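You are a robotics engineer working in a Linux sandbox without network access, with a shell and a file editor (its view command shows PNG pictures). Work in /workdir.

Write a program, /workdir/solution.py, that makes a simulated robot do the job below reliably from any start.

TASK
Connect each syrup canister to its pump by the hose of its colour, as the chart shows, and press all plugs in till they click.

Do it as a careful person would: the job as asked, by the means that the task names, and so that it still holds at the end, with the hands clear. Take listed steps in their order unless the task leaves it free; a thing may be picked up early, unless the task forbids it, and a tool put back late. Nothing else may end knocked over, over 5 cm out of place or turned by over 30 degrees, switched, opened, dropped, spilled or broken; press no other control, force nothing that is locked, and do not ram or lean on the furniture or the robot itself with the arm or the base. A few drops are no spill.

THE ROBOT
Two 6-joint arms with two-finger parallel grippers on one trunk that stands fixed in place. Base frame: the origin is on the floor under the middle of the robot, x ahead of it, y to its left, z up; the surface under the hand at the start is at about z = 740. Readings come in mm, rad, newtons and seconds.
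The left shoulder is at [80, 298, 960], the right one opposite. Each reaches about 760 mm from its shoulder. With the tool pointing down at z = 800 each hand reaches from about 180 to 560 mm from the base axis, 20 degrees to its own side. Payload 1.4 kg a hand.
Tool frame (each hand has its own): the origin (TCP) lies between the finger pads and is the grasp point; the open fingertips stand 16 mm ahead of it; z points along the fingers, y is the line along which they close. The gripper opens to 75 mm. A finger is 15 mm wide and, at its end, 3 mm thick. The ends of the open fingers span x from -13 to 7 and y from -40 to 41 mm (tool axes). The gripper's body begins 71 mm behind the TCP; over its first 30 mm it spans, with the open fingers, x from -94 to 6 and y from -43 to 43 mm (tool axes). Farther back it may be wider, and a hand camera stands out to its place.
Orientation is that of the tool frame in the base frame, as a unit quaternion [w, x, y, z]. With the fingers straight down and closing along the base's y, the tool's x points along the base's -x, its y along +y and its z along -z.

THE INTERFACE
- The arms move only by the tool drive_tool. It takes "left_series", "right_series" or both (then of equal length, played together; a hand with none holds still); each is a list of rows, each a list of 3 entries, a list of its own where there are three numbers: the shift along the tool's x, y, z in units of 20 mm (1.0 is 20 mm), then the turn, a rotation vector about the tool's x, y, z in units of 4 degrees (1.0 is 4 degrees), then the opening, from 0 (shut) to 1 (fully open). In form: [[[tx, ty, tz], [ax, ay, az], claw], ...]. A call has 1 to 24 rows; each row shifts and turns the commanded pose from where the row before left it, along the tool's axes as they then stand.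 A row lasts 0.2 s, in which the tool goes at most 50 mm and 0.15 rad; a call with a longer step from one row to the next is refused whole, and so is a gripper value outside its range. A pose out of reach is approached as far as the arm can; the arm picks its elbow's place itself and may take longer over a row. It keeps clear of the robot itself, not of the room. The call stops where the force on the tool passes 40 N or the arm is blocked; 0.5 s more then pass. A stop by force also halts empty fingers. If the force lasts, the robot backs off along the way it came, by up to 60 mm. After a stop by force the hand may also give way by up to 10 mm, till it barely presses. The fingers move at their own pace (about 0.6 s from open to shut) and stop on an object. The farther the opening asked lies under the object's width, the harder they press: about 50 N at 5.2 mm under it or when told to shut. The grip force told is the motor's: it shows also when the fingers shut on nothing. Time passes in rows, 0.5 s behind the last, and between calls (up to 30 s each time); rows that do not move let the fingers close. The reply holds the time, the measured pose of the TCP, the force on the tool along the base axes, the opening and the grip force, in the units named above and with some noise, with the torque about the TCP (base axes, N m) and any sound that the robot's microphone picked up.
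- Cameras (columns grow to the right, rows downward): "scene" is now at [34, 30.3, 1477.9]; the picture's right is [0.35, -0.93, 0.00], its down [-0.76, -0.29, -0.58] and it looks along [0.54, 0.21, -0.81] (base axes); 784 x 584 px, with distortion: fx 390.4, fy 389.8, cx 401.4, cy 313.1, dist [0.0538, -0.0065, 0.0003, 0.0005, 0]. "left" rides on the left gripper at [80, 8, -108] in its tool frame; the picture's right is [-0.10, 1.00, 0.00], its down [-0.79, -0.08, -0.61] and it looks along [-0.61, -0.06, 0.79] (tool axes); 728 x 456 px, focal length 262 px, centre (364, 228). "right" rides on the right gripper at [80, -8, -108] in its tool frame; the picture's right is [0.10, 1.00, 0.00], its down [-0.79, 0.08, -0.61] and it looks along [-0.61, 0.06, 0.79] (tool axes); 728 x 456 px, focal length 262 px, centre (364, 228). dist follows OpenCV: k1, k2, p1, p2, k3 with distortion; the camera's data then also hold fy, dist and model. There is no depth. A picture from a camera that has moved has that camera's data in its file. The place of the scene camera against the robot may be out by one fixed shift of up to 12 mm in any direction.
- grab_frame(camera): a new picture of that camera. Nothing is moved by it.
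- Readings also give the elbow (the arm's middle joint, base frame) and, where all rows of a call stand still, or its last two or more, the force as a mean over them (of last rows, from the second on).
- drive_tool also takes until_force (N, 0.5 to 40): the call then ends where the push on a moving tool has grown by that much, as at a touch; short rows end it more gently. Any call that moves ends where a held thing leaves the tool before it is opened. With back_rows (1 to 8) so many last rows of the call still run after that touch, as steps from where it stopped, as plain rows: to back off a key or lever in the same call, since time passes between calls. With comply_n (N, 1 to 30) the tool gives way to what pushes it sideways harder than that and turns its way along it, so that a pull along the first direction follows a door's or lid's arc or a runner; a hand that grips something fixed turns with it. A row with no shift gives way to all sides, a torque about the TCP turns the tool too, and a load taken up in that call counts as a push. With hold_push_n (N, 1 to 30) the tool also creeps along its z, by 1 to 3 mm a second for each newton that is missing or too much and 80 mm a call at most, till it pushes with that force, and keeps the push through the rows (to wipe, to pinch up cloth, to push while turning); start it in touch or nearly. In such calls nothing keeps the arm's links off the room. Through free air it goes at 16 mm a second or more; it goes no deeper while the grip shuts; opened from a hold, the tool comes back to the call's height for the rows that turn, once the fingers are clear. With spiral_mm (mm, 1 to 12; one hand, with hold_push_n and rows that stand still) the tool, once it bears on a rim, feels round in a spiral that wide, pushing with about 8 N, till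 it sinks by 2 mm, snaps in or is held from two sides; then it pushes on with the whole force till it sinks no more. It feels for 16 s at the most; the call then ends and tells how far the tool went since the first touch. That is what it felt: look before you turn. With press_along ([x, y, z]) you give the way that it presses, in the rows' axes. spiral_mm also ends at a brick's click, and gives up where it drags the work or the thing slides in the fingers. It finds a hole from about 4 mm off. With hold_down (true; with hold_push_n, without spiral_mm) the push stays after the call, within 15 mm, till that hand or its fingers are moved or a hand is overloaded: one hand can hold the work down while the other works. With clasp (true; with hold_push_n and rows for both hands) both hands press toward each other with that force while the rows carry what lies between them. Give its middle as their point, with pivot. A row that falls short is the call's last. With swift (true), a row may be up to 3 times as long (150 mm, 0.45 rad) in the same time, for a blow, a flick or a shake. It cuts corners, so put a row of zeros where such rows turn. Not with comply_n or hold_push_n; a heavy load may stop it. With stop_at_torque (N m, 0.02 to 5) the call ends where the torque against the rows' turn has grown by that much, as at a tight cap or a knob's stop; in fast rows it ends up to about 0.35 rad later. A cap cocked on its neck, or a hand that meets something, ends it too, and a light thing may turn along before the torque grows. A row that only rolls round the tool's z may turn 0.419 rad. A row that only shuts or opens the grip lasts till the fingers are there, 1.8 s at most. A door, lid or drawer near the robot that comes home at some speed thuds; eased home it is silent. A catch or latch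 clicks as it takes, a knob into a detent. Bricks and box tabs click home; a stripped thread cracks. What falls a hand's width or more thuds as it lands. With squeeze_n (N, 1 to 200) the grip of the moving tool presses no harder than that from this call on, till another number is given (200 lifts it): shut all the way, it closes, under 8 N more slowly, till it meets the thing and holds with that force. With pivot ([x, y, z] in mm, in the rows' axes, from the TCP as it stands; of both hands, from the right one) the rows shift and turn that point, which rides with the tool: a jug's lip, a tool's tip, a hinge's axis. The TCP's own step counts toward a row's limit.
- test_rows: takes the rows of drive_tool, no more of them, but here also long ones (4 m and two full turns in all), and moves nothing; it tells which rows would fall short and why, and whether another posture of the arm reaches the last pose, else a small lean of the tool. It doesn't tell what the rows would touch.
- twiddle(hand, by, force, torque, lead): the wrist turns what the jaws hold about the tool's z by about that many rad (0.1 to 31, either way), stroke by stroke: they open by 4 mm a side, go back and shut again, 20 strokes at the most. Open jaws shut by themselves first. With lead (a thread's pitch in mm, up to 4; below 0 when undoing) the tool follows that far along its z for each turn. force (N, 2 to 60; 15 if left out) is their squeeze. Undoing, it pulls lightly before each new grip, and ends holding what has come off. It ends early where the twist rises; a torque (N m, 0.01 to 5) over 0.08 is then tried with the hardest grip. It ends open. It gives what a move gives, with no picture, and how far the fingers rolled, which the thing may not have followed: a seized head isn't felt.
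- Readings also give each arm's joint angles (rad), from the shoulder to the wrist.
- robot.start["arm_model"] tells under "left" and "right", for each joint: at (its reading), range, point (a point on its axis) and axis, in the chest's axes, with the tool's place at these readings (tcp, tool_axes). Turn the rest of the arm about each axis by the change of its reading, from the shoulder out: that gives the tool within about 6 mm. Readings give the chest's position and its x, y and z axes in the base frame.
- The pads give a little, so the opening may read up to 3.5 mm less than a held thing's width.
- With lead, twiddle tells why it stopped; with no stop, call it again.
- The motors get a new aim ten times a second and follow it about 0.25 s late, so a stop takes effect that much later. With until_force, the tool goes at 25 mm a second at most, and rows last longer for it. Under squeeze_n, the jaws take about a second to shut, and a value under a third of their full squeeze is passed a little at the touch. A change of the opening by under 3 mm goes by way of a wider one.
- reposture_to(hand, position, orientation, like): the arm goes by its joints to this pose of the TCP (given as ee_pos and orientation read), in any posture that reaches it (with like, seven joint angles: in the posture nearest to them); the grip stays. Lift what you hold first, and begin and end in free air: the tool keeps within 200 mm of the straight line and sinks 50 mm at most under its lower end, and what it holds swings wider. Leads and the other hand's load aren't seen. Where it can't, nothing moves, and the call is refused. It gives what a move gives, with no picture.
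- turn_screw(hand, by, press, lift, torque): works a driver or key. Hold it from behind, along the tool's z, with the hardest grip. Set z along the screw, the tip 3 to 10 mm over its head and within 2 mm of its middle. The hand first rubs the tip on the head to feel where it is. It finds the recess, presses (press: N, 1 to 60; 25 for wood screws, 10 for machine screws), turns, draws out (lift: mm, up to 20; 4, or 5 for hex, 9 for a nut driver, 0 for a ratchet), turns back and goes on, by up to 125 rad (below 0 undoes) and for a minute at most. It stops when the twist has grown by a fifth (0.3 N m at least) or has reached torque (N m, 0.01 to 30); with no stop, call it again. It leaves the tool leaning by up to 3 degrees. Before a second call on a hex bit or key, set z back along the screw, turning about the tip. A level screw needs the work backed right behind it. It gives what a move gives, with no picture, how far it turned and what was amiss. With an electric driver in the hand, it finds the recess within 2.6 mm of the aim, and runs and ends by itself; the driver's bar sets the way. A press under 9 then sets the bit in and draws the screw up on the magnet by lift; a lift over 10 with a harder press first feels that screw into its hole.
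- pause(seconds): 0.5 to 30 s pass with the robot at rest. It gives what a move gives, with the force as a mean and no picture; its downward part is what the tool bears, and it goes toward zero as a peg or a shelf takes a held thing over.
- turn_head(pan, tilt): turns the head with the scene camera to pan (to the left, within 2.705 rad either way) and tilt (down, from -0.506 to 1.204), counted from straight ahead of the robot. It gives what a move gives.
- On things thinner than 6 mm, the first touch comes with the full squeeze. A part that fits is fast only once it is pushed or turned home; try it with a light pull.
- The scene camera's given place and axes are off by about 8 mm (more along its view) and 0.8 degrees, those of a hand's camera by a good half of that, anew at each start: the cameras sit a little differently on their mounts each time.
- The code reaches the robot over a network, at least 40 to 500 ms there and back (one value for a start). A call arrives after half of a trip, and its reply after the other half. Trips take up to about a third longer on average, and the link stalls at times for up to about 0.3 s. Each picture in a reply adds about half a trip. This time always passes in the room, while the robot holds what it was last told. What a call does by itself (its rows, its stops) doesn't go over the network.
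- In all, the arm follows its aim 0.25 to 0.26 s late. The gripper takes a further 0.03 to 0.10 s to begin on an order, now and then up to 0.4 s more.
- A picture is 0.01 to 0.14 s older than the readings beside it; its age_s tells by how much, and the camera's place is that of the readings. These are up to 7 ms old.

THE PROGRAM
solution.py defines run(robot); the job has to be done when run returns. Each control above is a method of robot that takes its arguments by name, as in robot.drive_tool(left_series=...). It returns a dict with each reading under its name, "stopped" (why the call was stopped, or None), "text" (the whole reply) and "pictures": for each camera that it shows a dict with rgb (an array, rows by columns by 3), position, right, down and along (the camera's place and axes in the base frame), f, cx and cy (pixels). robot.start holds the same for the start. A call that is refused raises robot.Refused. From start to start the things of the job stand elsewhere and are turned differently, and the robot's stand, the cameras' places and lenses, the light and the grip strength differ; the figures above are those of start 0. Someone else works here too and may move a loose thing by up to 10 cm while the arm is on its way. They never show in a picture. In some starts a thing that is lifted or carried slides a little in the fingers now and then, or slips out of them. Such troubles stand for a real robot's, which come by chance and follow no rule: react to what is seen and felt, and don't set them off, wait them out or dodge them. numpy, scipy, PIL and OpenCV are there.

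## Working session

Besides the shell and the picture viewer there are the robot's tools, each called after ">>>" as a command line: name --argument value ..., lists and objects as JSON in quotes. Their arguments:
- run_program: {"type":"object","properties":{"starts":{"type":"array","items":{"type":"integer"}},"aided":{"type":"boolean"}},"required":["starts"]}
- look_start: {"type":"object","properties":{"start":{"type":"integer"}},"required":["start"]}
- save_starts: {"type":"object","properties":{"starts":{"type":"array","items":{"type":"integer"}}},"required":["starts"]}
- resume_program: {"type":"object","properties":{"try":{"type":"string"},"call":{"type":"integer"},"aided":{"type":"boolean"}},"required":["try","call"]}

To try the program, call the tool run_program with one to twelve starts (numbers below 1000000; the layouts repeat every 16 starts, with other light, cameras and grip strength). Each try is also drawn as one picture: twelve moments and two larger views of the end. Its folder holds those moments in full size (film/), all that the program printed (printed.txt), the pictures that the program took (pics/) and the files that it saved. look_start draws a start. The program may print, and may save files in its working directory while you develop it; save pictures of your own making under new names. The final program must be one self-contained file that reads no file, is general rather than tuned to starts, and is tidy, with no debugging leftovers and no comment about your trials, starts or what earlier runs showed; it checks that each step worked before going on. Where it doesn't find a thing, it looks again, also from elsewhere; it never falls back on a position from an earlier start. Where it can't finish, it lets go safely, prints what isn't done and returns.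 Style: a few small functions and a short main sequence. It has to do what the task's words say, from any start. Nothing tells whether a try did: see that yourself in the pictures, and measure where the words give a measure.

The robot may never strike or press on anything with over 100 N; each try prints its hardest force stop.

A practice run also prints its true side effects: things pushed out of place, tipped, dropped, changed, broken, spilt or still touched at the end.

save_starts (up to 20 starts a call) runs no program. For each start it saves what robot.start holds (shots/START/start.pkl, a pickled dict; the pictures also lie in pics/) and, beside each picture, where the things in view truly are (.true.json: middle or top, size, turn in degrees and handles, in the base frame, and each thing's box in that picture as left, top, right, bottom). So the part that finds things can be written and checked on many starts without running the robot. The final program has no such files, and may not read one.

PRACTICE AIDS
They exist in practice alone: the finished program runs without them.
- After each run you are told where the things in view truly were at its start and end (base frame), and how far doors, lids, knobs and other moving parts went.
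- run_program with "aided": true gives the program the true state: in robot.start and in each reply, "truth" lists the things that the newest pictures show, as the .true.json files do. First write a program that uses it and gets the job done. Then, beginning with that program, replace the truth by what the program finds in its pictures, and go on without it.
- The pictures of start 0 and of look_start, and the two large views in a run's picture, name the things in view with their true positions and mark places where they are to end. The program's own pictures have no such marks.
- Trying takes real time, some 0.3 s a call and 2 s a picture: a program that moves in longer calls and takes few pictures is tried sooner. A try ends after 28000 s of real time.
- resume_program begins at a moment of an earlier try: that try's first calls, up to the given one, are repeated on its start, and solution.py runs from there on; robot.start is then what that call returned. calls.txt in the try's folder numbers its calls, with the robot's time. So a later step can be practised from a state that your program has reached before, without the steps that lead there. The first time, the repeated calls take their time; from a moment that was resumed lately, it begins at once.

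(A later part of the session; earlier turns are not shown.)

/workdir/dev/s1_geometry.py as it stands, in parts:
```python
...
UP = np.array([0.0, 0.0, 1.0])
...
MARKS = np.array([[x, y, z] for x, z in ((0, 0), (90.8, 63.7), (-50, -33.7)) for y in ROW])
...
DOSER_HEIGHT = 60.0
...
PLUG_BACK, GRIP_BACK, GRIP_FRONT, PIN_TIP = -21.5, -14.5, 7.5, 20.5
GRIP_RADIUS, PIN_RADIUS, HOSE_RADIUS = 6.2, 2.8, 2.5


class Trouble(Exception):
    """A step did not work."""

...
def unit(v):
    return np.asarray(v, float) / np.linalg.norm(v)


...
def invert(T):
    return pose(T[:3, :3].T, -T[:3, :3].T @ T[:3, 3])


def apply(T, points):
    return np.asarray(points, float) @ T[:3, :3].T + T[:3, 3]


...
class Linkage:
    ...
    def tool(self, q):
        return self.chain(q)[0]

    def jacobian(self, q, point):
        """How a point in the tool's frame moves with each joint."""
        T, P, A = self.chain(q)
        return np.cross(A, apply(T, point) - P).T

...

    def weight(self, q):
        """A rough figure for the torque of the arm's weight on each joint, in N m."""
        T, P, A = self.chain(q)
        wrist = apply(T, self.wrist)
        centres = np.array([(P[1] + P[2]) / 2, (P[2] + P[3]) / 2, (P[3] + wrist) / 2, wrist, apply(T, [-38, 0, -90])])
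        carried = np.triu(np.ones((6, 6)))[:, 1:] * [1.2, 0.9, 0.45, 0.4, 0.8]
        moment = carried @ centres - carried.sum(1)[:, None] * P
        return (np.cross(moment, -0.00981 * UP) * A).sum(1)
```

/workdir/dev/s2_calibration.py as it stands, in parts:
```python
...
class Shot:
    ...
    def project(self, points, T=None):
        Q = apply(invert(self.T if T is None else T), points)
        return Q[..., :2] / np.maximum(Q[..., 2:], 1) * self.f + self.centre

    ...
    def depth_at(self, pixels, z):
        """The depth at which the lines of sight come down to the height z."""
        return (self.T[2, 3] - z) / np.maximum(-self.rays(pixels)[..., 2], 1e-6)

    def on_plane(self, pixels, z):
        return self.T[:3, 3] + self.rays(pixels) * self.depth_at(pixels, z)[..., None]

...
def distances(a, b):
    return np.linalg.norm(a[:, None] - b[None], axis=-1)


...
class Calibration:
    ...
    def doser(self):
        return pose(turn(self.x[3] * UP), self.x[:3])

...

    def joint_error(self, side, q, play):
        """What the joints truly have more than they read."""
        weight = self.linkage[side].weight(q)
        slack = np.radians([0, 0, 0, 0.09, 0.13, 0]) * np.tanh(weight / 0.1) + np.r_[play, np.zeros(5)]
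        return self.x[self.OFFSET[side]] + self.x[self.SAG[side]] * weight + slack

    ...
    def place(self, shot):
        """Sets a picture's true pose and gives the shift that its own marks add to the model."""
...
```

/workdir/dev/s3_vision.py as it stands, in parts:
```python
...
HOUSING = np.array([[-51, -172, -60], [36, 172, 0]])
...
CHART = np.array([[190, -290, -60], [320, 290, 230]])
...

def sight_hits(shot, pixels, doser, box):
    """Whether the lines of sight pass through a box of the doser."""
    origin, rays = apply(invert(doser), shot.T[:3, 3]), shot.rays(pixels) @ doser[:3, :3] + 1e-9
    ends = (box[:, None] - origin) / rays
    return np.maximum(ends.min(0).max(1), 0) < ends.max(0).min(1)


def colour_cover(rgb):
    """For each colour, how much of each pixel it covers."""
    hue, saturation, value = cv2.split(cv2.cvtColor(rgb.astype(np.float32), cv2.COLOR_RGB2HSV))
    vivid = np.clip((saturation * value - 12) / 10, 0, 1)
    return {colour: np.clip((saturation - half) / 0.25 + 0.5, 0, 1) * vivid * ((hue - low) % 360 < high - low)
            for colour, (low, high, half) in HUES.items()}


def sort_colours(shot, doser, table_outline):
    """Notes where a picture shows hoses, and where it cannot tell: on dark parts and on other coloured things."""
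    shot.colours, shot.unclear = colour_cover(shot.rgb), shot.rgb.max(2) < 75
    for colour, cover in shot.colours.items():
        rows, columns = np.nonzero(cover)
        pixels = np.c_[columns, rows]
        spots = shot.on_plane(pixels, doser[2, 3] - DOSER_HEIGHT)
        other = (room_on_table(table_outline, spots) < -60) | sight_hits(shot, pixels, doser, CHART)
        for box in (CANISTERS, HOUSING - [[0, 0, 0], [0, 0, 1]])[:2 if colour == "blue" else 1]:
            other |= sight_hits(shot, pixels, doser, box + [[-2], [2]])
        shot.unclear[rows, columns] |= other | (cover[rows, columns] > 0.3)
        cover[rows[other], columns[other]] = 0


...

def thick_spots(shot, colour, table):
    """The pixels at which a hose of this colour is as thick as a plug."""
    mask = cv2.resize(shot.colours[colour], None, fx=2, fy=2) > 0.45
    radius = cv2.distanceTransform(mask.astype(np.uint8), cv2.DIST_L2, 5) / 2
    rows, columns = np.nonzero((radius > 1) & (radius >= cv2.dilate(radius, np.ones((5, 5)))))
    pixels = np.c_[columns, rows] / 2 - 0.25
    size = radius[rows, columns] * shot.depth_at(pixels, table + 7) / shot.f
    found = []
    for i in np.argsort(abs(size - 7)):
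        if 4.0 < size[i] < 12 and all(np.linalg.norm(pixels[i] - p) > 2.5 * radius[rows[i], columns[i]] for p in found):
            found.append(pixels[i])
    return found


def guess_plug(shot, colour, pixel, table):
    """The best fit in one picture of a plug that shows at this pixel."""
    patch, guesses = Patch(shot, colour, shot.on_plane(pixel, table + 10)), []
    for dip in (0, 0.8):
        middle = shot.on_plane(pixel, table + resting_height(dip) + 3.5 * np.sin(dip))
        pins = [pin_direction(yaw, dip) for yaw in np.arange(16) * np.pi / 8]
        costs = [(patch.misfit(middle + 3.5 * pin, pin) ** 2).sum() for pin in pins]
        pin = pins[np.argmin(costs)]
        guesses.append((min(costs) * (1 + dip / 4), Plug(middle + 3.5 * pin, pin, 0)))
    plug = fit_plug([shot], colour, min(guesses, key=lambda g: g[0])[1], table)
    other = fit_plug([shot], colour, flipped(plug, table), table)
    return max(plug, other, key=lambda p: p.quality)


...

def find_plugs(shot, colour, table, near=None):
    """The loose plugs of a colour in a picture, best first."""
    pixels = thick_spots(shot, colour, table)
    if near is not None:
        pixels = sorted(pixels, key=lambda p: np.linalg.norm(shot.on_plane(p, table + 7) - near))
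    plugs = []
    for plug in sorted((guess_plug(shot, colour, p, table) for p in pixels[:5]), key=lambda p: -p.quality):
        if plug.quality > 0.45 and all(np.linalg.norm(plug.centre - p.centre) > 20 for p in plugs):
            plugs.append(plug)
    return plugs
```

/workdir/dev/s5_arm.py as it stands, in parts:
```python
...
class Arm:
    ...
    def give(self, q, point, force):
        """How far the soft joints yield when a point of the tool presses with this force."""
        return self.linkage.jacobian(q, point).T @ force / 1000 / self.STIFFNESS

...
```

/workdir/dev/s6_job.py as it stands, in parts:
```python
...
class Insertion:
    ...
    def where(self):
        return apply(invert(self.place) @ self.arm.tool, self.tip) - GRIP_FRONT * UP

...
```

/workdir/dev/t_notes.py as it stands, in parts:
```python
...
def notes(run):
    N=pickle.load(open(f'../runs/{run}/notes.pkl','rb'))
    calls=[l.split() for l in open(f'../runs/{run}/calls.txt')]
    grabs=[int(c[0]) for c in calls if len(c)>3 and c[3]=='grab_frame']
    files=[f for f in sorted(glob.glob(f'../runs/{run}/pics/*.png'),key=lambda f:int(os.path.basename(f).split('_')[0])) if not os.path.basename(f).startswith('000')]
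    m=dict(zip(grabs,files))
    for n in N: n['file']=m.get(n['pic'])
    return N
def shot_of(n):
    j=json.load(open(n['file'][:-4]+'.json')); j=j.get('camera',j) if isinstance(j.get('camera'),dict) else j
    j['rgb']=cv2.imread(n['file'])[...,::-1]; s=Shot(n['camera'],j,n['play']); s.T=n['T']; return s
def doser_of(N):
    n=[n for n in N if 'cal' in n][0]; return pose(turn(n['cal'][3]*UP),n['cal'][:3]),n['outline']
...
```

View /workdir/start0/pics/000_scene.png

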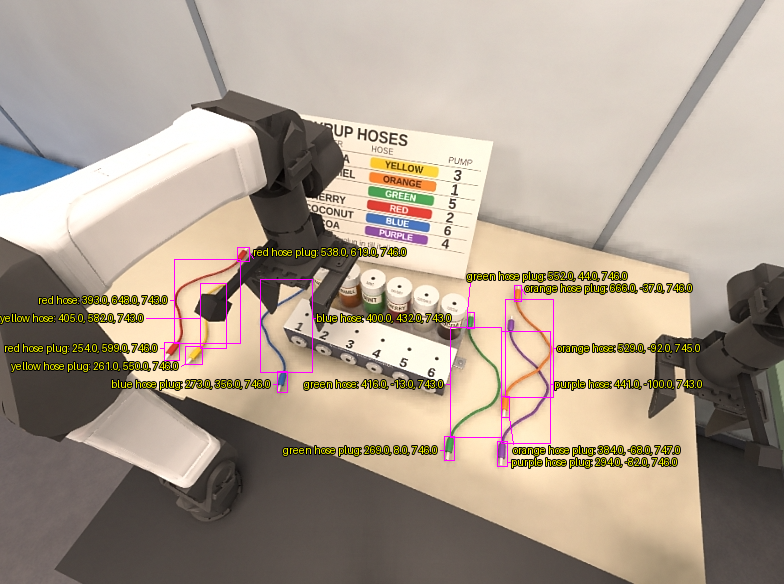

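```bash
cd /workdir; ls runs/012_start8/film; cat dev/m.py; cat dev/t_ov.py dev/t_vis.py dev/t_err.py dev/t_held.py; cat runs/012_start3/printed.txt | cut -c1-200 | grep -v truth | tail -70
```

```text
00_0s.png
01_22s.png
02_48s.png
03_69s.png
04_89s.png
05_115s.png
06_144s.png
07_183s.png
08_227s.png
09_258s.png
10_306s.png
11_344s.png
import sys,cv2,numpy as np,glob
d=sys.argv[1]; cols=int(sys.argv[2]); ims=[]
for n in sys.argv[3:]:
    f=glob.glob(f'{d}/pics/{int(n):03d}_*.png')[0]; im=cv2.imread(f)
    if 'scene' in f: im=cv2.resize(im[190:418,210:574],(728,456),interpolation=cv2.INTER_CUBIC)
    cv2.putText(im,n,(5,20),0,.7,(255,0,255),2); ims.append(im)
ims+= [ims[0]*0]*(-len(ims)%cols)
m=np.vstack([np.hstack(ims[i:i+cols]) for i in range(0,len(ims),cols)])
if cols>2: m=cv2.resize(m,None,fx=2.2/cols,fy=2.2/cols,interpolation=cv2.INTER_AREA)
cv2.imwrite('/tmp/m.png',m)
from t_vis import *
def overlay(s,col,p,size=200,half=32):
    sc=s.f/((p.centre-s.T[:3,3])@s.T[:3,2]); c=s.project(p.centre); k=size/(2*half*sc)
    g=(np.mgrid[:size,:size][::-1].transpose(1,2,0)-size/2)/k+c
    im=cv2.remap(np.ascontiguousarray(s.rgb[...,::-1]),g.astype(np.float32),None,cv2.INTER_CUBIC)
    m=(beyond_outline(s,p.centre,p.pin,g.reshape(-1,2)).reshape(size,size)<0).astype(np.uint8)
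    pa=Patch(s,col,p.centre); full=np.full(s.rgb.shape[:2],.3,np.float32)
    for dx in range(pa.step):
        for dy in range(pa.step): full[np.minimum(pa.pixels[:,1]+dy-pa.step//2,full.shape[0]-1),np.minimum(pa.pixels[:,0]+dx-pa.step//2,full.shape[1]-1)]=pa.cover
    cov=cv2.remap(full,g.astype(np.float32),None,cv2.INTER_LINEAR); cov=np.repeat((cov*255).astype(np.uint8)[...,None],3,2)
    for i in (im,cov):
        cv2.drawContours(i,cv2.findContours(m,cv2.RETR_LIST,cv2.CHAIN_APPROX_NONE)[0],-1,(255,0,255),1)
        cv2.circle(i,tuple(((s.project(p.centre+PIN_TIP*p.pin)-c)*k+size/2).astype(int)),2,(0,0,255),-1)
    return im,cov
def grid(ims,cols):
    ims=ims+[ims[0]*0]*(-len(ims)%cols); return np.vstack([np.hstack(ims[i:i+cols]) for i in range(0,len(ims),cols)])
if __name__=='__main__':
  ims=[]
  for st in [8,13,6]:
    c,shots=load(st); outline=find_table(shots[0],c.doser); TR=truth(st)
    for s in shots: sort_colours(s,c.doser,outline)
    n=0
    for col in HUES:
        for p in find_plugs(shots[0],col,c.table):
            good=sorted([s for s in shots[1:] if s.inside(s.project(p.centre),30) and s.project(p.centre)[1]<200 and np.linalg.norm(s.T[:3,3]-p.centre)<400 and len(s.marks)>5 and Patch(s,col,p.centre).quality(p.centre,p.pin)>0],key=lambda s:np.linalg.norm(s.T[:3,3]-p.centre))[:4]
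            if len(good)>2 and n<3:
                q=fit_plug(good,col,p,c.table); n+=1; print(st,col,np.degrees(-np.arcsin(q.pin[2])).round(),round(q.quality,2),np.degrees(-np.arcsin(p.pin[2])).round(),round(p.quality,2))
                for s in good[:3]: ims+=overlay(s,col,q)
                ims+=overlay(shots[0],col,p)
  cv2.imwrite('/tmp/m.png',grid(ims,8))
from t_cal import *
from s3_vision import *
import json,glob
def truth(st):
    T={}
    for f in glob.glob(f'../shots/{st}/pics/*.true.json'):
        for t in json.load(open(f))['things']: T[(t['name'],tuple(t['centre']))]=t
    out=[]
    for t in T.values():
        if t['name'].endswith('plug'):
            c=np.array(t['centre']); h=[u for u in T.values() if u['name']+' plug'==t['name']]
            pin=heading(np.radians(t['yaw']+90))
            if h and (c-h[0]['centre'])@pin<0: pin=-pin
            out.append((t['name'].split()[0],c,pin,t['tilt']))
    return out
if __name__=='__main__':
  for st in [8,13,6]:
    c,shots=load(st); outline=find_table(shots[0],c.doser); print(outline); TR=truth(st)
    t=time.time()
    for s in shots: sort_colours(s,c.doser,outline)
    print('sort',(time.time()-t)/len(shots))
    for col in HUES:
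        t=time.time(); ps=find_plugs(shots[0],col,c.table); dt=time.time()-t
        for p in ps:
            tr=min([t for t in TR if t[0]==col],key=lambda t:np.linalg.norm(t[1]-p.centre),default=None)
            if tr is None or np.linalg.norm(tr[1]-p.centre)>40: print(st,col,'no truth',p); continue
            good=[s for s in shots[1:] if s.inside(s.project(p.centre),30) and s.project(p.centre)[1]<200 and np.linalg.norm(s.T[:3,3]-p.centre)<400 and len(s.marks)>5 and Patch(s,col,p.centre).quality(p.centre,p.pin)>0][:6]
            ang=lambda a,b:np.degrees(np.arctan2(np.cross(a,b)[2],a@b)).round(0)
            print(st,col,tr[1],tr[3],'scene',p.centre-tr[1],ang(p.pin,tr[2]),np.degrees(-np.arcsin(p.pin[2])).round(),round(p.quality,2),'%.2fs'%dt,end=' ')
            if len(good)>1:
                t=time.time(); q=fit_plug(good,col,p,c.table); print('multi',len(good),q.centre-tr[1],'h',(q.centre[2]-c.table).round(1),ang(q.pin,tr[2]),np.degrees(-np.arcsin(q.pin[2])).round(),round(q.quality,2),'%.2fs'%(time.time()-t),end='')
            print()
from t_notes import *
import re
np.set_printoptions(precision=1,suppress=True,linewidth=200)
for run in sys.argv[1:]:
    N=notes(run); D,out=doser_of(N)
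    txt=open(f'../runs/{run}/printed.txt').read().split('\n')
    for i,n in enumerate(N):
        if n['tag']=='hover':
            P=n['tool']@n['held']
            def tr(m): return [t for t in m['truth'] or [] if t['name']==n['colour']+' hose plug']
            t=min(tr(n),key=lambda t:np.linalg.norm(np.array(t['centre'])-P[:3,3]))
            S=apply(D,MARKS[:12]); k=np.linalg.norm(S-(P[:3,3]-52*UP),axis=1).argmin()
            later=[u for m in N[i+1:i+3] for u in tr(m) if u['tilt']<6 and np.linalg.norm(np.array(u['centre'])-t['centre']+45*UP)<15]
            if not later: continue
            est=P[:3,3]-S[k]-7.5*UP; true=np.array(t['centre'])-later[0]['centre']
            line=[l for l in txt if ' p%d press'%n['pic'] in l]; line=[l for l in line if 'True' in l] or line
            print(run,n['colour'],k,'bearing %.0f'%np.degrees(np.arctan2(P[1,0],P[0,0])),'est',est,'true',true,'err',true-est,'tilt',t['tilt'],t['yaw'],'est pin',P[:3,2]*57,line[-1].split('press')[1][:26])
from t_notes import *
ims=[]
for run in sys.argv[1:]:
  N=notes(run)
  for n in N:
    if 'held' in n:
        s=shot_of(n); P=n['tool']@n['held']
        if n['tag']=='hover':
            c=Calibration(pickle.load(open('../shots/0/start.pkl','rb')))
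        p=Plug(P[:3,3],P[:3,2],1); sc=s.f/((p.centre-s.T[:3,3])@s.T[:3,2]); c=s.project(p.centre); size=300; k=size/(2*30*sc)
        g=(np.mgrid[:size,:size][::-1].transpose(1,2,0)-size/2)/k+c
        im=cv2.remap(np.ascontiguousarray(s.rgb[...,::-1]),g.astype(np.float32),None,cv2.INTER_CUBIC)
        im=(255*(im/255.)**.7).astype(np.uint8)
        m=(beyond_outline(s,p.centre,p.pin,g.reshape(-1,2)).reshape(size,size)<0).astype(np.uint8)
        cv2.drawContours(im,cv2.findContours(m,cv2.RETR_LIST,cv2.CHAIN_APPROX_NONE)[0],-1,(255,0,255),1)
        cv2.circle(im,tuple(((s.project(p.centre+PIN_TIP*p.pin)-c)*k+size/2).astype(int)),2,(0,0,255),-1)
        cv2.putText(im,run[4:]+' '+n['tag']+str(n['pic']),(3,14),0,.5,(255,0,255),1); ims.append(im)
cv2.imwrite('/tmp/m.png',grid(ims,min(5,len(ims))))
   30 c15 p15 view left [ 0.33  0.39  1.84  1.22  1.95 -1.23] 8
   35 c17 p17 view left [-1.13 -0.42  2.19  0.74  1.08 -0.73] 12
   39 c19 p19 view left [-0.47  0.49  1.73  1.07  1.69  0.18] 7
   49 c23 p23 view right [ 0.82  0.63  1.33  0.38  1.46 -0.35] 11
   54 c25 p25 view right [0.86 0.93 1.03 1.21 1.34 1.05] 15
   56 c27 p27 view right [1.06 0.08 1.86 0.62 2.19 0.86] 9
   60 c29 p29 view right [ 1.16  0.53  2.   -0.38  1.65 -0.29] 4
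   64 c31 p31 view right [1.14 0.81 0.98 0.82 2.22 1.38] 6
   68 c33 p33 view right [ 0.71  0.65  1.18  0.66  1.21 -0.92] 12
   71 c35 p35 view right [ 1.12  0.46  1.63  0.74  1.64 -0.5 ] 6
   78 c37 p35 calibrated [396.28 274.1  797.73   0.  ]
   78 c38 p38 survey
   78 c38 p38 candidate Plug([228.5 118.9 744.3] yaw 157 dip 1 q 0.85) Plan(direct right a55 cost 0.7 g 0.7 open 26 roll -0 s 0.0 goal [397. 190.] dir 0)
   78 c38 p38 candidate Plug([490.9  22.1 744.2] yaw -18 dip -0 q 0.83) Plan(direct right a55 cost 3.6 g 3.6 open 22 roll 13 s 0.0 goal [397. 190.] dir 0)
   86 c41 p41 side view Plug([227.8 121.5 744.7] yaw 150 dip 3 q 0.96) Plug([227.6 121.6 744.4] yaw 156 dip -0 q 0.87)
   86 c41 p41 revised Plan(direct right a55 cost 0.8 g 0.8 open 26 roll -0 s 0.0 goal [397. 190.] dir 0)
   91 c43 p43 top view Plug([227.4 119.  745.2] yaw 158 dip -1 q 0.89)
   91 c43 p43 revised Plan(direct right a55 cost 0.8 g 0.8 open 26 roll 0 s 0.0 goal [397. 190.] dir 0)
   94 c45 p43 down [-1.02 -0.06  0.01]
   95 c46 p43 shut 11.6 [-0.37 -0.56  0.54]
   97 c48 p48 lifted
  104 c51 p51 hover [5 4 3 2 1] [-0.12 -0.34  0.29]
  107 c54 p51 probe (0, 0) [-0.24  0.26 -6.28]
  108 c55 p51 press 7 [ 1.08 -1.07  5.22] [-0.9, 0.7, 8.4] False
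  110 c56 p51 press 9 [ 0.78 -1.61  6.14] [-3.1, -3.8, 11.2] False
          !! drive_tool None ['heard: snap']
  110 c57 p51 press 11 [ 0.27 -1.85  9.99] [-2.3, 1.8, 11.7] True
  115 c60 p51 SEATED green 4
  122 c63 p63 survey
  122 c63 p63 candidate Plug([309.8 -49.1 744.4] yaw -145 dip 0 q 0.84) Plan(direct left a55 cost 0.4 g 0.4 open 22 roll 0 s 0.0 goal [487. 302.] dir 0)
  128 c65 p65 side view Plug([309.4 -50.8 744.6] yaw -156 dip 2 q 0.84) Plug([306.8 -48.3 751.3] yaw -136 dip 33 q 0.83)
  128 c65 p65 revised Plan(direct left a55 cost 0.0 g 0.0 open 22 roll 0 s 0.0 goal [487. 302.] dir 0)
  132 c67 p67 top view Plug([306.7 -47.5 752.9] yaw -131 dip 39 q 0.87)
  132 c67 p67 revised Plan(direct left a55 cost 0.0 g 0.0 open 22 roll -0 s 0.0 goal [487. 302.] dir 0)
  138 c73 p67 down [ 2.25 -1.08  2.25]
  139 c74 p67 shut 11.8 [ 1.81 -1.31  2.33]
  141 c76 p76 lifted
  146 c78 p78 hover [ 9  8 10 11  7] [-0.21 -0.32  0.45]
  148 c80 p78 probe (0, 0) [-0.1   0.43 -5.65]
  150 c81 p78 press 7 [-0.86 -1.08  6.75] [-4.4, 0.0, 10.8] False
          !! drive_tool None ['heard: snap']
  151 c82 p78 press 9 [-0.07 -0.7  11.32] [-4.8, 1.6, 12.7] True
  156 c85 p78 SEATED green 8
  160 c87 p87 survey
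  160 c87 p87 candidate Plug([563.6 631.4 744.5] yaw -12 dip -0 q 0.89) Plan(direct left a55 cost 2.9 g 2.9 open 30 roll 13 s 0.0 goal [396. 358.] dir -15)
  160 c87 p87 candidate Plug([289.9 690.  744.5] yaw 166 dip 0 q 0.86) Plan(direct left a55 cost 0.9 g 0.8 open 26 roll 0 s 0.0 goal [396. 358.] dir -15)
  163 c89 p89 side view Plug([290.9 691.9 744.6] yaw 167 dip -0 q 0.91) Plug([290.8 691.9 744.5] yaw 166 dip 0 q 0.88)
  163 c89 p89 revised Plan(direct left a55 cost 0.9 g 0.9 open 26 roll 0 s 0.0 goal [396. 358.] dir -15)
  167 c91 p91 top view Plug([289.9 690.1 745.2] yaw 168 dip 0 q 0.88)
  167 c91 p91 revised Plan(direct left a55 cost 1.0 g 0.9 open 22 roll -13 s 0.0 goal [396. 358.] dir -15)
  169 c93 p93 top view Plug([289.9 690.1 745.2] yaw 168 dip 1 q 0.89)
  169 c93 p93 revised Plan(direct left a55 cost 0.8 g 0.8 open 26 roll -0 s 0.0 goal [396. 358.] dir -15)
  174 c97 p93 down [0.87 0.62 0.74]
  175 c98 p93 shut 11.9 [0.69 1.94 0.81]
  177 c100 p100 lifted
  186 c103 p103 hover [15  3  2  1  0] [0.08 0.05 0.15]
  188 c104 p103 probe (0, 0) [ 0.76 -0.08 -5.95]
  189 c105 p103 press 7 [ 1.96 -0.32  6.31] [-4.4, -0.4, 12.4] False
          !! drive_tool None ['heard: snap']
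  190 c106 p103 press 9 [ 1.78 -0.29 11.21] [-10.6, -1.8, 17.6] True
  195 c109 p103 SEATED red 1
  199 c111 p111 survey
no red plug is seen within reach
  199 c112 p112 survey
no red plug is seen within reach
  199 c113 p113 survey
no red plug is seen within reach
  199 c114 p114 survey
no red plug is seen within reach
  199 c115 p115 survey
```

View /workdir/runs/012_start8/film.png

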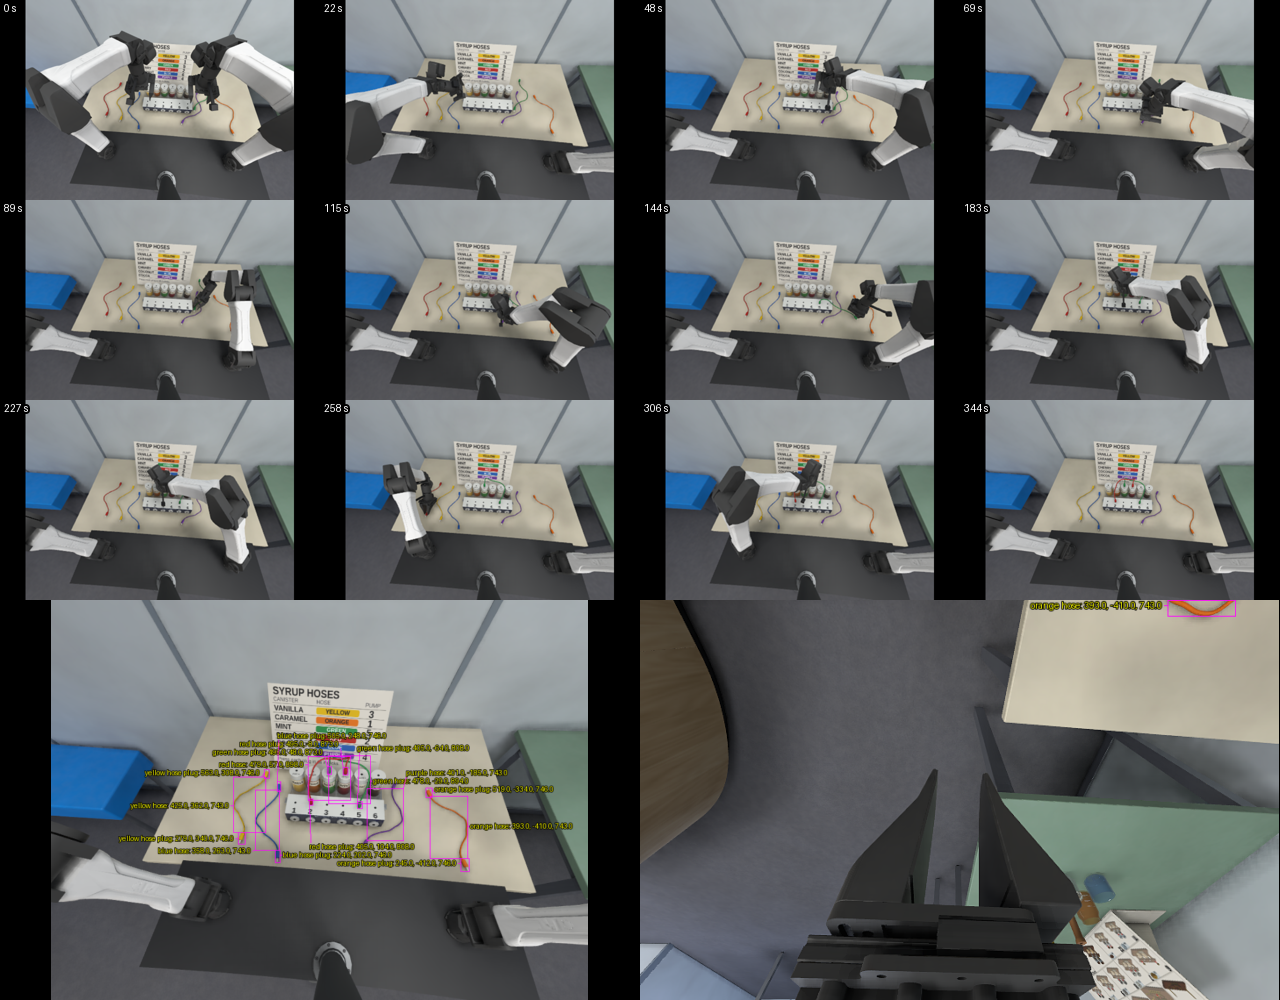

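```bash
cd /workdir; grep -h '!!' runs/01[0-3]*/printed.txt | sed 's/[0-9]\+/N/g' | sort | uniq -c | sort -rn | cut -c1-420 | head -20; cat runs/012_start5/printed.txt | cut -c1-200 | grep -v truth | sed -n 16,90p; nproc; free -g | head -2
```

```text
     10           !! drive_tool None ['heard: snap']
      6           !! drive_tool None ["left hand out of reach, approached as far as the arm can: row N (row N: the arm would meet the robot's body; short by N.N mm and N.N rad)"]
      4           !! drive_tool None ["left joints allow a turn about the tool's z of: [N.N, -N.N]"]
      3           !! reposture_to None ['the right forearm leant on something, up to N N']
      3           !! drive_tool None ['the right forearm leant on something, up to N N']
      2           !! drive_tool None ["right joints allow a turn about the tool's z of: [N.N, -N.N]"]
      1           !! drive_tool None ['heard: pop']
   74 c36 p36 survey
   74 c36 p36 candidate Plug([ 292.5 -211.9  746. ] yaw -167 dip 1 q 0.74) Plan(direct right a55 cost 0.4 g 0.4 open 22 roll 0 s 0.0 goal [343. -16.] dir -1)
   80 c38 p38 side view Plug([ 290.5 -209.6  746. ] yaw -173 dip 1 q 0.86) Plug([ 290.5 -209.9  746.2] yaw -169 dip -1 q 0.81)
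   80 c38 p38 revised Plan(direct right a55 cost 0.6 g 0.6 open 22 roll 0 s 0.0 goal [343. -16.] dir -1)
   82 c40 p40 top view Plug([ 291.  -209.3  745.9] yaw -169 dip -0 q 0.85)
   82 c40 p40 revised Plan(direct right a55 cost 0.5 g 0.5 open 22 roll 0 s 0.0 goal [343. -16.] dir -1)
   88 c46 p40 down [-1.13 -0.13 11.43]
   90 c47 p40 shut 8.1 [-4.54 -0.57 10.29]
the right hand does not hold a plug: its opening is 8.1 mm
   96 c51 p51 survey
   96 c51 p51 candidate Plug([ 243.5 -236.4  745.9] yaw -143 dip -0 q 0.86) Plan(direct right a55 cost 0.5 g 0.5 open 22 roll 0 s 0.0 goal [343. -16.] dir -1)
  103 c53 p53 side view Plug([ 241.6 -233.1  746.1] yaw -147 dip 1 q 0.91) Plug([ 241.6 -233.3  746.2] yaw -145 dip -1 q 0.87)
  103 c53 p53 revised Plan(direct right a55 cost 0.5 g 0.5 open 22 roll -0 s 0.0 goal [343. -16.] dir -1)
  106 c55 p55 top view Plug([ 241.7 -233.   745.9] yaw -145 dip -0 q 0.89)
  106 c55 p55 revised Plan(direct right a55 cost 0.4 g 0.4 open 22 roll 0 s 0.0 goal [343. -16.] dir -1)
          !! drive_tool None ['the right forearm leant on something, up to 21 N']
          !! reposture_to None ['the right forearm leant on something, up to 21 N']
the right arm fell 30 mm short
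  113 c59 p59 survey
  113 c59 p59 candidate Plug([ 243.6 -236.4  745.9] yaw -143 dip -0 q 0.86) Plan(direct right a55 cost 0.5 g 0.5 open 22 roll 0 s 0.0 goal [343. -16.] dir -1)
  120 c61 p61 side view Plug([ 241.4 -232.7  746.1] yaw -148 dip 2 q 0.90) Plug([ 241.2 -233.1  746.3] yaw -145 dip -1 q 0.87)
  120 c61 p61 revised Plan(direct right a55 cost 0.5 g 0.5 open 22 roll 0 s 0.0 goal [343. -16.] dir -1)
  122 c63 p63 top view Plug([ 241.5 -233.3  746.3] yaw -145 dip -1 q 0.88)
  122 c63 p63 revised Plan(direct right a55 cost 0.5 g 0.5 open 22 roll 0 s 0.0 goal [343. -16.] dir -1)
          !! drive_tool None ['the right forearm leant on something, up to 22 N']
          !! reposture_to None ['the right forearm leant on something, up to 23 N']
the right arm fell 33 mm short
  129 c67 p67 survey
  129 c67 p67 candidate Plug([ 243.5 -236.5  745.9] yaw -143 dip -0 q 0.86) Plan(direct right a55 cost 0.5 g 0.5 open 22 roll 0 s 0.0 goal [343. -16.] dir -1)
  136 c69 p69 side view Plug([ 241.8 -232.9  746.1] yaw -147 dip 2 q 0.91) Plug([ 241.5 -233.4  746.1] yaw -144 dip -1 q 0.88)
  136 c69 p69 revised Plan(direct right a55 cost 0.5 g 0.5 open 22 roll 0 s 0.0 goal [343. -16.] dir -1)
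  139 c71 p71 top view Plug([ 241.6 -233.   746. ] yaw -145 dip -0 q 0.89)
  139 c71 p71 revised Plan(direct right a55 cost 0.4 g 0.4 open 22 roll 0 s 0.0 goal [343. -16.] dir -1)
          !! drive_tool None ['the right forearm leant on something, up to 20 N']
          !! reposture_to None ['the right forearm leant on something, up to 20 N']
the right arm fell 31 mm short
  146 c75 p75 survey
  146 c75 p75 candidate Plug([523.3 442.2 746. ] yaw -5 dip -0 q 0.89) Plan(STAGE left a-75 cost 5.5 g 0.0 open 22 roll 0 s 0.0 goal [236. 219.] dir -91)
  146 c75 p75 candidate Plug([243.4 463.8 746. ] yaw 175 dip 1 q 0.87) Plan(direct left a55 cost 0.4 g 0.3 open 22 roll 0 s 0.0 goal [345. 152.] dir -1)
  151 c77 p77 side view Plug([243.  462.1 746. ] yaw -180 dip 1 q 0.89) Plug([242.8 462.3 746. ] yaw 177 dip -0 q 0.87)
  151 c77 p77 revised Plan(direct left a55 cost 0.5 g 0.5 open 22 roll 0 s 0.0 goal [345. 152.] dir -1)
  154 c79 p79 top view Plug([242.1 462.1 746. ] yaw 178 dip 1 q 0.87)
  154 c79 p79 revised Plan(direct left a55 cost 0.4 g 0.3 open 22 roll 0 s 0.0 goal [345. 152.] dir -1)
  157 c82 p79 down [ 0.21 -0.24  1.65]
  158 c83 p79 shut 12.2 [-0.13 -0.77  1.77]
  160 c85 p85 lifted
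  169 c88 p88 hover [1 0 2 3 4] [-0.64 -0.6   0.  ]
  173 c93 p88 probe (0, 0) [ 0.59  0.14 -6.93]
          !! drive_tool None ["left hand out of reach, approached as far as the arm can: row 3 (row 3: the arm would meet the robot's body; short by 6.0 mm and 0.017 rad)"]
  175 c94 p88 press 7 [-0.32 -2.77 -0.23] [-5.9, 1.5, 9.9] False
  180 c99 p88 probe (3.5, 0) [ 2.46 -0.44 -4.35]
  181 c100 p88 press 7 [ 2.14 -0.2   6.11] [0.6, -0.8, 3.4] False
          !! drive_tool None ["left hand out of reach, approached as far as the arm can: row 2 (row 2: the arm would meet the robot's body; short by 8.0 mm and 0.017 rad)"]
  182 c101 p88 press 9 [2.48 0.36 6.34] [-1.9, 2.2, 6.9] False
  183 c102 p88 press 11 [2.53 0.04 7.11] [-4.5, 1.3, 7.7] False
  183 c103 p88 press 13 [ 2.66 -0.37  6.96] [-2.5, 1.5, 6.3] False
  184 c104 p88 press 16 [2.27 0.21 7.68] [-4.9, -1.4, 8.2] False
  185 c105 p88 press 19 [2.48 0.16 8.23] [-7.8, -1.0, 9.9] False
  186 c106 p88 press 22 [ 2.43 -0.04 10.2 ] [-7.8, 1.0, 10.7] False
          !! drive_tool None ['heard: snap']
the left arm fell 24 mm short
  195 c112 p112 survey
  195 c112 p112 candidate Plug([309.4 422.1 745.7] yaw 146 dip -0 q 0.76) Plan(direct left a55 cost 0.5 g 0.4 open 22 roll -0 s 0.0 goal [345. 152.] dir 14)
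  198 c114 p114 side view Plug([309.4 416.6 751.5] yaw 138 dip 28 q 0.93) Plug([307.5 414.5 754.4] yaw 118 dip 39 q 0.87)
  198 c114 p114 revised Plan(direct left a55 cost 0.0 g 0.0 open 22 roll 0 s 0.0 goal [345. 152.] dir 14)
  203 c116 p116 top view Plug([306.3 414.1 755.1] yaw 110 dip 43 q 0.89)
  203 c116 p116 revised Plan(direct left a55 cost 0.0 g 0.0 open 22 roll 0 s 0.0 goal [345. 152.] dir 14)
  208 c121 p116 down [ 2.25  0.47 -0.62]
  209 c122 p116 shut 12.2 [ 1.28  0.25 -0.71]
  210 c124 p124 lifted
          !! drive_tool None ['heard: pop']
  221 c127 p127 hover [2 1 0 3] [-0.44 -0.6  -0.6 ]
  222 c128 p127 probe (0, 0) [ 0.08  0.31 -6.05]
          !! drive_tool None ["left hand out of reach, approached as far as the arm can: row 4 (row 4: the arm would meet the robot's body; short by 7.0 mm and 0.017 rad)"]
  223 c129 p127 press 7 [-0.59 -2.92 -0.16] [-6.5, 2.0, 15.4] False
2
               total        used        free      shared  buff/cache   available
Mem:               3           0           3           0           0           3
```

```bash
cd /workdir/dev && python3 - <<'EOF'
import re
def sub(f,a,b,n=1):
    t=open(f).read(); assert t.count(a)>=1,(f,a); open(f,'w').write(t.replace(a,b,n))

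# ---- s1
sub('s1_geometry.py','''GRIP_RADIUS, PIN_RADIUS, HOSE_RADIUS = 6.2, 2.8, 2.5
''','''GRIP_RADIUS, PIN_RADIUS, HOSE_RADIUS = 6.2, 2.8, 2.5
PIN_LENGTH = PIN_TIP - GRIP_FRONT

STIFFNESS = np.array([80.0, 80, 80, 10, 10, 10])  # of the joints, in N m per rad
''')
sub('s1_geometry.py','''    def weight(self, q):''','''    def give(self, q, held, force):
        """How far the soft joints yield when a held plug presses along its pin. Beyond 9 N it also pushes ahead, which
        relieves the wrist."""
        push = (self.tool(q) @ held)[:3, :3] @ [max(0, force - 9), 0, force]
        return self.jacobian(q, apply(held, PIN_TIP * UP)).T @ push / 1000 / STIFFNESS

    def weight(self, q):''')
sub('s2_calibration.py','def joint_error(self, side, q, play):','def joint_error(self, side, q, play=0.0):')

# ---- s3
sub('s3_vision.py','''def sight_hits(shot, pixels, doser, box):
    """Whether the lines of sight pass through a box of the doser."""
    origin, rays = apply(invert(doser), shot.T[:3, 3]), shot.rays(pixels) @ doser[:3, :3] + 1e-9
    ends = (box[:, None] - origin) / rays
    return np.maximum(ends.min(0).max(1), 0) < ends.max(0).min(1)
''','''def sight_hits(shot, pixels, doser, box):
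    """The depth at which each line of sight enters a box of the doser, or infinity."""
    origin, rays = apply(invert(doser), shot.T[:3, 3]), shot.rays(pixels) @ doser[:3, :3] + 1e-9
    ends = (box[:, None] - origin) / rays
    entry = np.maximum(ends.min(0).max(1), 0)
    return np.where(entry < ends.max(0).min(1), entry, np.inf)
''')
sub('s3_vision.py','''| sight_hits(shot, pixels, doser, CHART)''','''| (sight_hits(shot, pixels, doser, CHART) < np.inf)''')
sub('s3_vision.py','''other |= sight_hits(shot, pixels, doser, box + [[-2], [2]])''','''other |= sight_hits(shot, pixels, doser, box + [[-2], [2]]) < np.inf''')
t=open('s3_vision.py').read()
t=t[:t.index('def thick_spots')]+'''def thick_spots(shot, colour, doser):
    """The pixels at which a hose of this colour is as thick as a plug, each with the height of what lies behind it."""
    mask = cv2.resize(shot.colours[colour], None, fx=2, fy=2) > 0.45
    radius = cv2.distanceTransform(mask.astype(np.uint8), cv2.DIST_L2, 5) / 2
    rows, columns = np.nonzero((radius > 1) & (radius >= cv2.dilate(radius, np.ones((5, 5)))))
    pixels = np.c_[columns, rows] / 2 - 0.25
    depths = np.minimum(shot.depth_at(pixels, doser[2, 3] - DOSER_HEIGHT + 7),
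                        sight_hits(shot, pixels, doser, HOUSING + [[0, 0, 0], [0, 0, 7]]))
    grounds, size = shot.T[2, 3] + depths * shot.rays(pixels)[:, 2] - 7, radius[rows, columns] * depths / shot.f
    found = []
    for i in np.argsort(abs(size - 7)):
        if 4.0 < size[i] < 12 and all(np.linalg.norm(pixels[i] - p) > 2.5 * radius[rows[i], columns[i]] for p, _ in found):
            found.append((pixels[i], grounds[i]))
    return found


'''+t[t.index('def guess_plug'):t.index('def find_plugs')]+'''def find_plugs(shot, colour, doser, sockets, near=None):
    """The plugs of a colour in a picture, best first, but for those that stand in these sockets."""
    spots = thick_spots(shot, colour, doser)
    for number in sockets:
        standing = apply(doser, MARKS[number] + np.outer(np.linspace(3, 30, 10), UP))
        reach = 9 * shot.f / np.linalg.norm(standing[0] - shot.T[:3, 3])
        spots = [s for s in spots if distances(shot.project(standing), s[0][None]).min() > reach]
    if near is not None:
        spots.sort(key=lambda s: np.linalg.norm(shot.on_plane(s[0], s[1] + 7) - near))
    plugs = []
    for plug in sorted((guess_plug(shot, colour, *spot) for spot in spots[:5]), key=lambda p: -p.quality):
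        if plug.quality > 0.45 and all(np.linalg.norm(plug.centre - p.centre) > 20 for p in plugs):
            plugs.append(plug)
    return plugs


def protrusion(shot, colour, place):
    """How much farther along its pin a held plug sticks out than it would at a place: its colour ends there."""
    pin, eye, along = place[:3, 2], shot.T[:3, 3] - place[:3, 3], np.arange(-8, 12, 0.25)
    line = place[:3, 3] + GRIP_RADIUS * unit(eye - pin * (eye @ pin)) + np.outer(GRIP_FRONT + along, pin)
    rgb = cv2.remap(shot.rgb, shot.project(line)[None].astype(np.float32), None, cv2.INTER_LINEAR)
    score = np.cumsum(colour_cover(rgb)[colour][0] - 0.5)
    return along[score.argmax()] if 0 < score.max() > score[-1] else 0.0


def lies_under(shot, colour):
    """Whether another hose crosses over this one, and so parts its colour in the picture."""
    _, labels, stats, _ = cv2.connectedComponentsWithStats((shot.colours[colour] > 0.35).astype(np.uint8))
    disc = cv2.getStructuringElement(cv2.MORPH_ELLIPSE, (13, 13))
    near = sum(cv2.dilate((labels == k).astype(np.uint8), disc) for k in np.nonzero(stats[:, 4] > 12)[0][1:])
    return any(((near > 1) & (cover > 0.5)).any() for other, cover in shot.colours.items() if other != colour)
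'''
open('s3_vision.py','w').write(t)
EOF
cat > t_pro.py <<'EOF'
from t_notes import *
np.set_printoptions(precision=1,suppress=True,linewidth=200)
for run in sys.argv[1:]:
    N=notes(run); D,out=doser_of(N)
    for i,n in enumerate(N):
        if n['tag'] in('hover','lifted'):
            P=n['tool']@n['held']; s=shot_of(n)
            print(run,n['tag'],n['colour'],n['pic'],protrusion(s,n['colour'],P))
EOF
python3 t_pro.py 012_start8 012_start3 012_start5; python3 t_err.py 012_start8 012_start3 012_start5; python3 t_held.py 012_start8 012_start3 012_start5
```

```text
012_start8 lifted green 51 5.0
012_start8 hover green 54 5.75
012_start8 lifted green 93 -0.5
012_start8 hover green 95 -0.5
012_start8 lifted red 177 -0.75
012_start8 hover red 180 -0.75
012_start8 lifted red 202 -1.25
012_start8 hover red 204 -1.5
012_start3 lifted green 48 4.0
012_start3 hover green 51 2.75
012_start3 lifted green 76 1.5
012_start3 hover green 78 2.0
012_start3 lifted red 100 2.25
012_start3 hover red 103 2.25
012_start5 lifted red 85 -1.0
012_start5 hover red 88 -1.75
012_start5 lifted red 124 -0.5
012_start5 hover red 127 -0.75
012_start8 green 4 bearing -0 est [-0.2 -2.9 46. ] true [-1. -2. 40.] err [-0.8  0.9 -6. ] tilt 4 -69.0 est pin [ -0.3   0.1 -57. ]  7 [0.91 1.36 6.9 ] [-9.4,
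012_start8 green 8 bearing 1 est [-0.5 -0.4 48.8] true [-3.  0. 49.] err [-2.5  0.4  0.2] tilt 1 22.0 est pin [ -0.   0. -57.]  13 [ 2.2  -0.47 13.24] [-
012_start8 red 1 bearing 0 est [-0.3 -0.2 44.2] true [-2.  0. 45.] err [-1.7  0.2  0.8] tilt 2 -67.0 est pin [  0.   -0.2 -57. ]  9 [ 2.85 -0.26 13.65] [-3
012_start8 red 9 bearing -15 est [ 1.6  3.6 46.8] true [-1.  5. 48.] err [-2.6  1.4  1.2] tilt 2 174.0 est pin [  0.1  -0.1 -57. ]  11 [ 3.36 -0.8  13.78] [-
012_start3 green 4 bearing -0 est [ 1.6 -4.4 43.3] true [ 0. -3. 40.] err [-1.6  1.4 -3.3] tilt 1 -69.0 est pin [ -0.3  -0.1 -57. ]  11 [ 0.27 -1.85  9.99] [-
012_start3 green 8 bearing -0 est [ 1.  -4.6 45.3] true [ 2. -3. 42.] err [ 1.   1.6 -3.3] tilt 3 24.0 est pin [  0.1  -0.1 -57. ]  9 [-0.07 -0.7  11.32] [-4
012_start3 red 1 bearing -15 est [ 0.1 -0.9 44.9] true [ 0. -1. 41.] err [-0.1 -0.1 -3.9] tilt 4 -84.0 est pin [ -0.1   0.5 -57. ]  9 [ 1.78 -0.29 11.21] [-1
012_start5 red 1 bearing -0 est [-0.2 -0.1 43.1] true [ 0.  1. 40.] err [ 0.2  1.1 -3.1] tilt 2 -67.0 est pin [ -0.3  -0.3 -57. ]  22 [ 2.43 -0.04 10.2 ] [-
```

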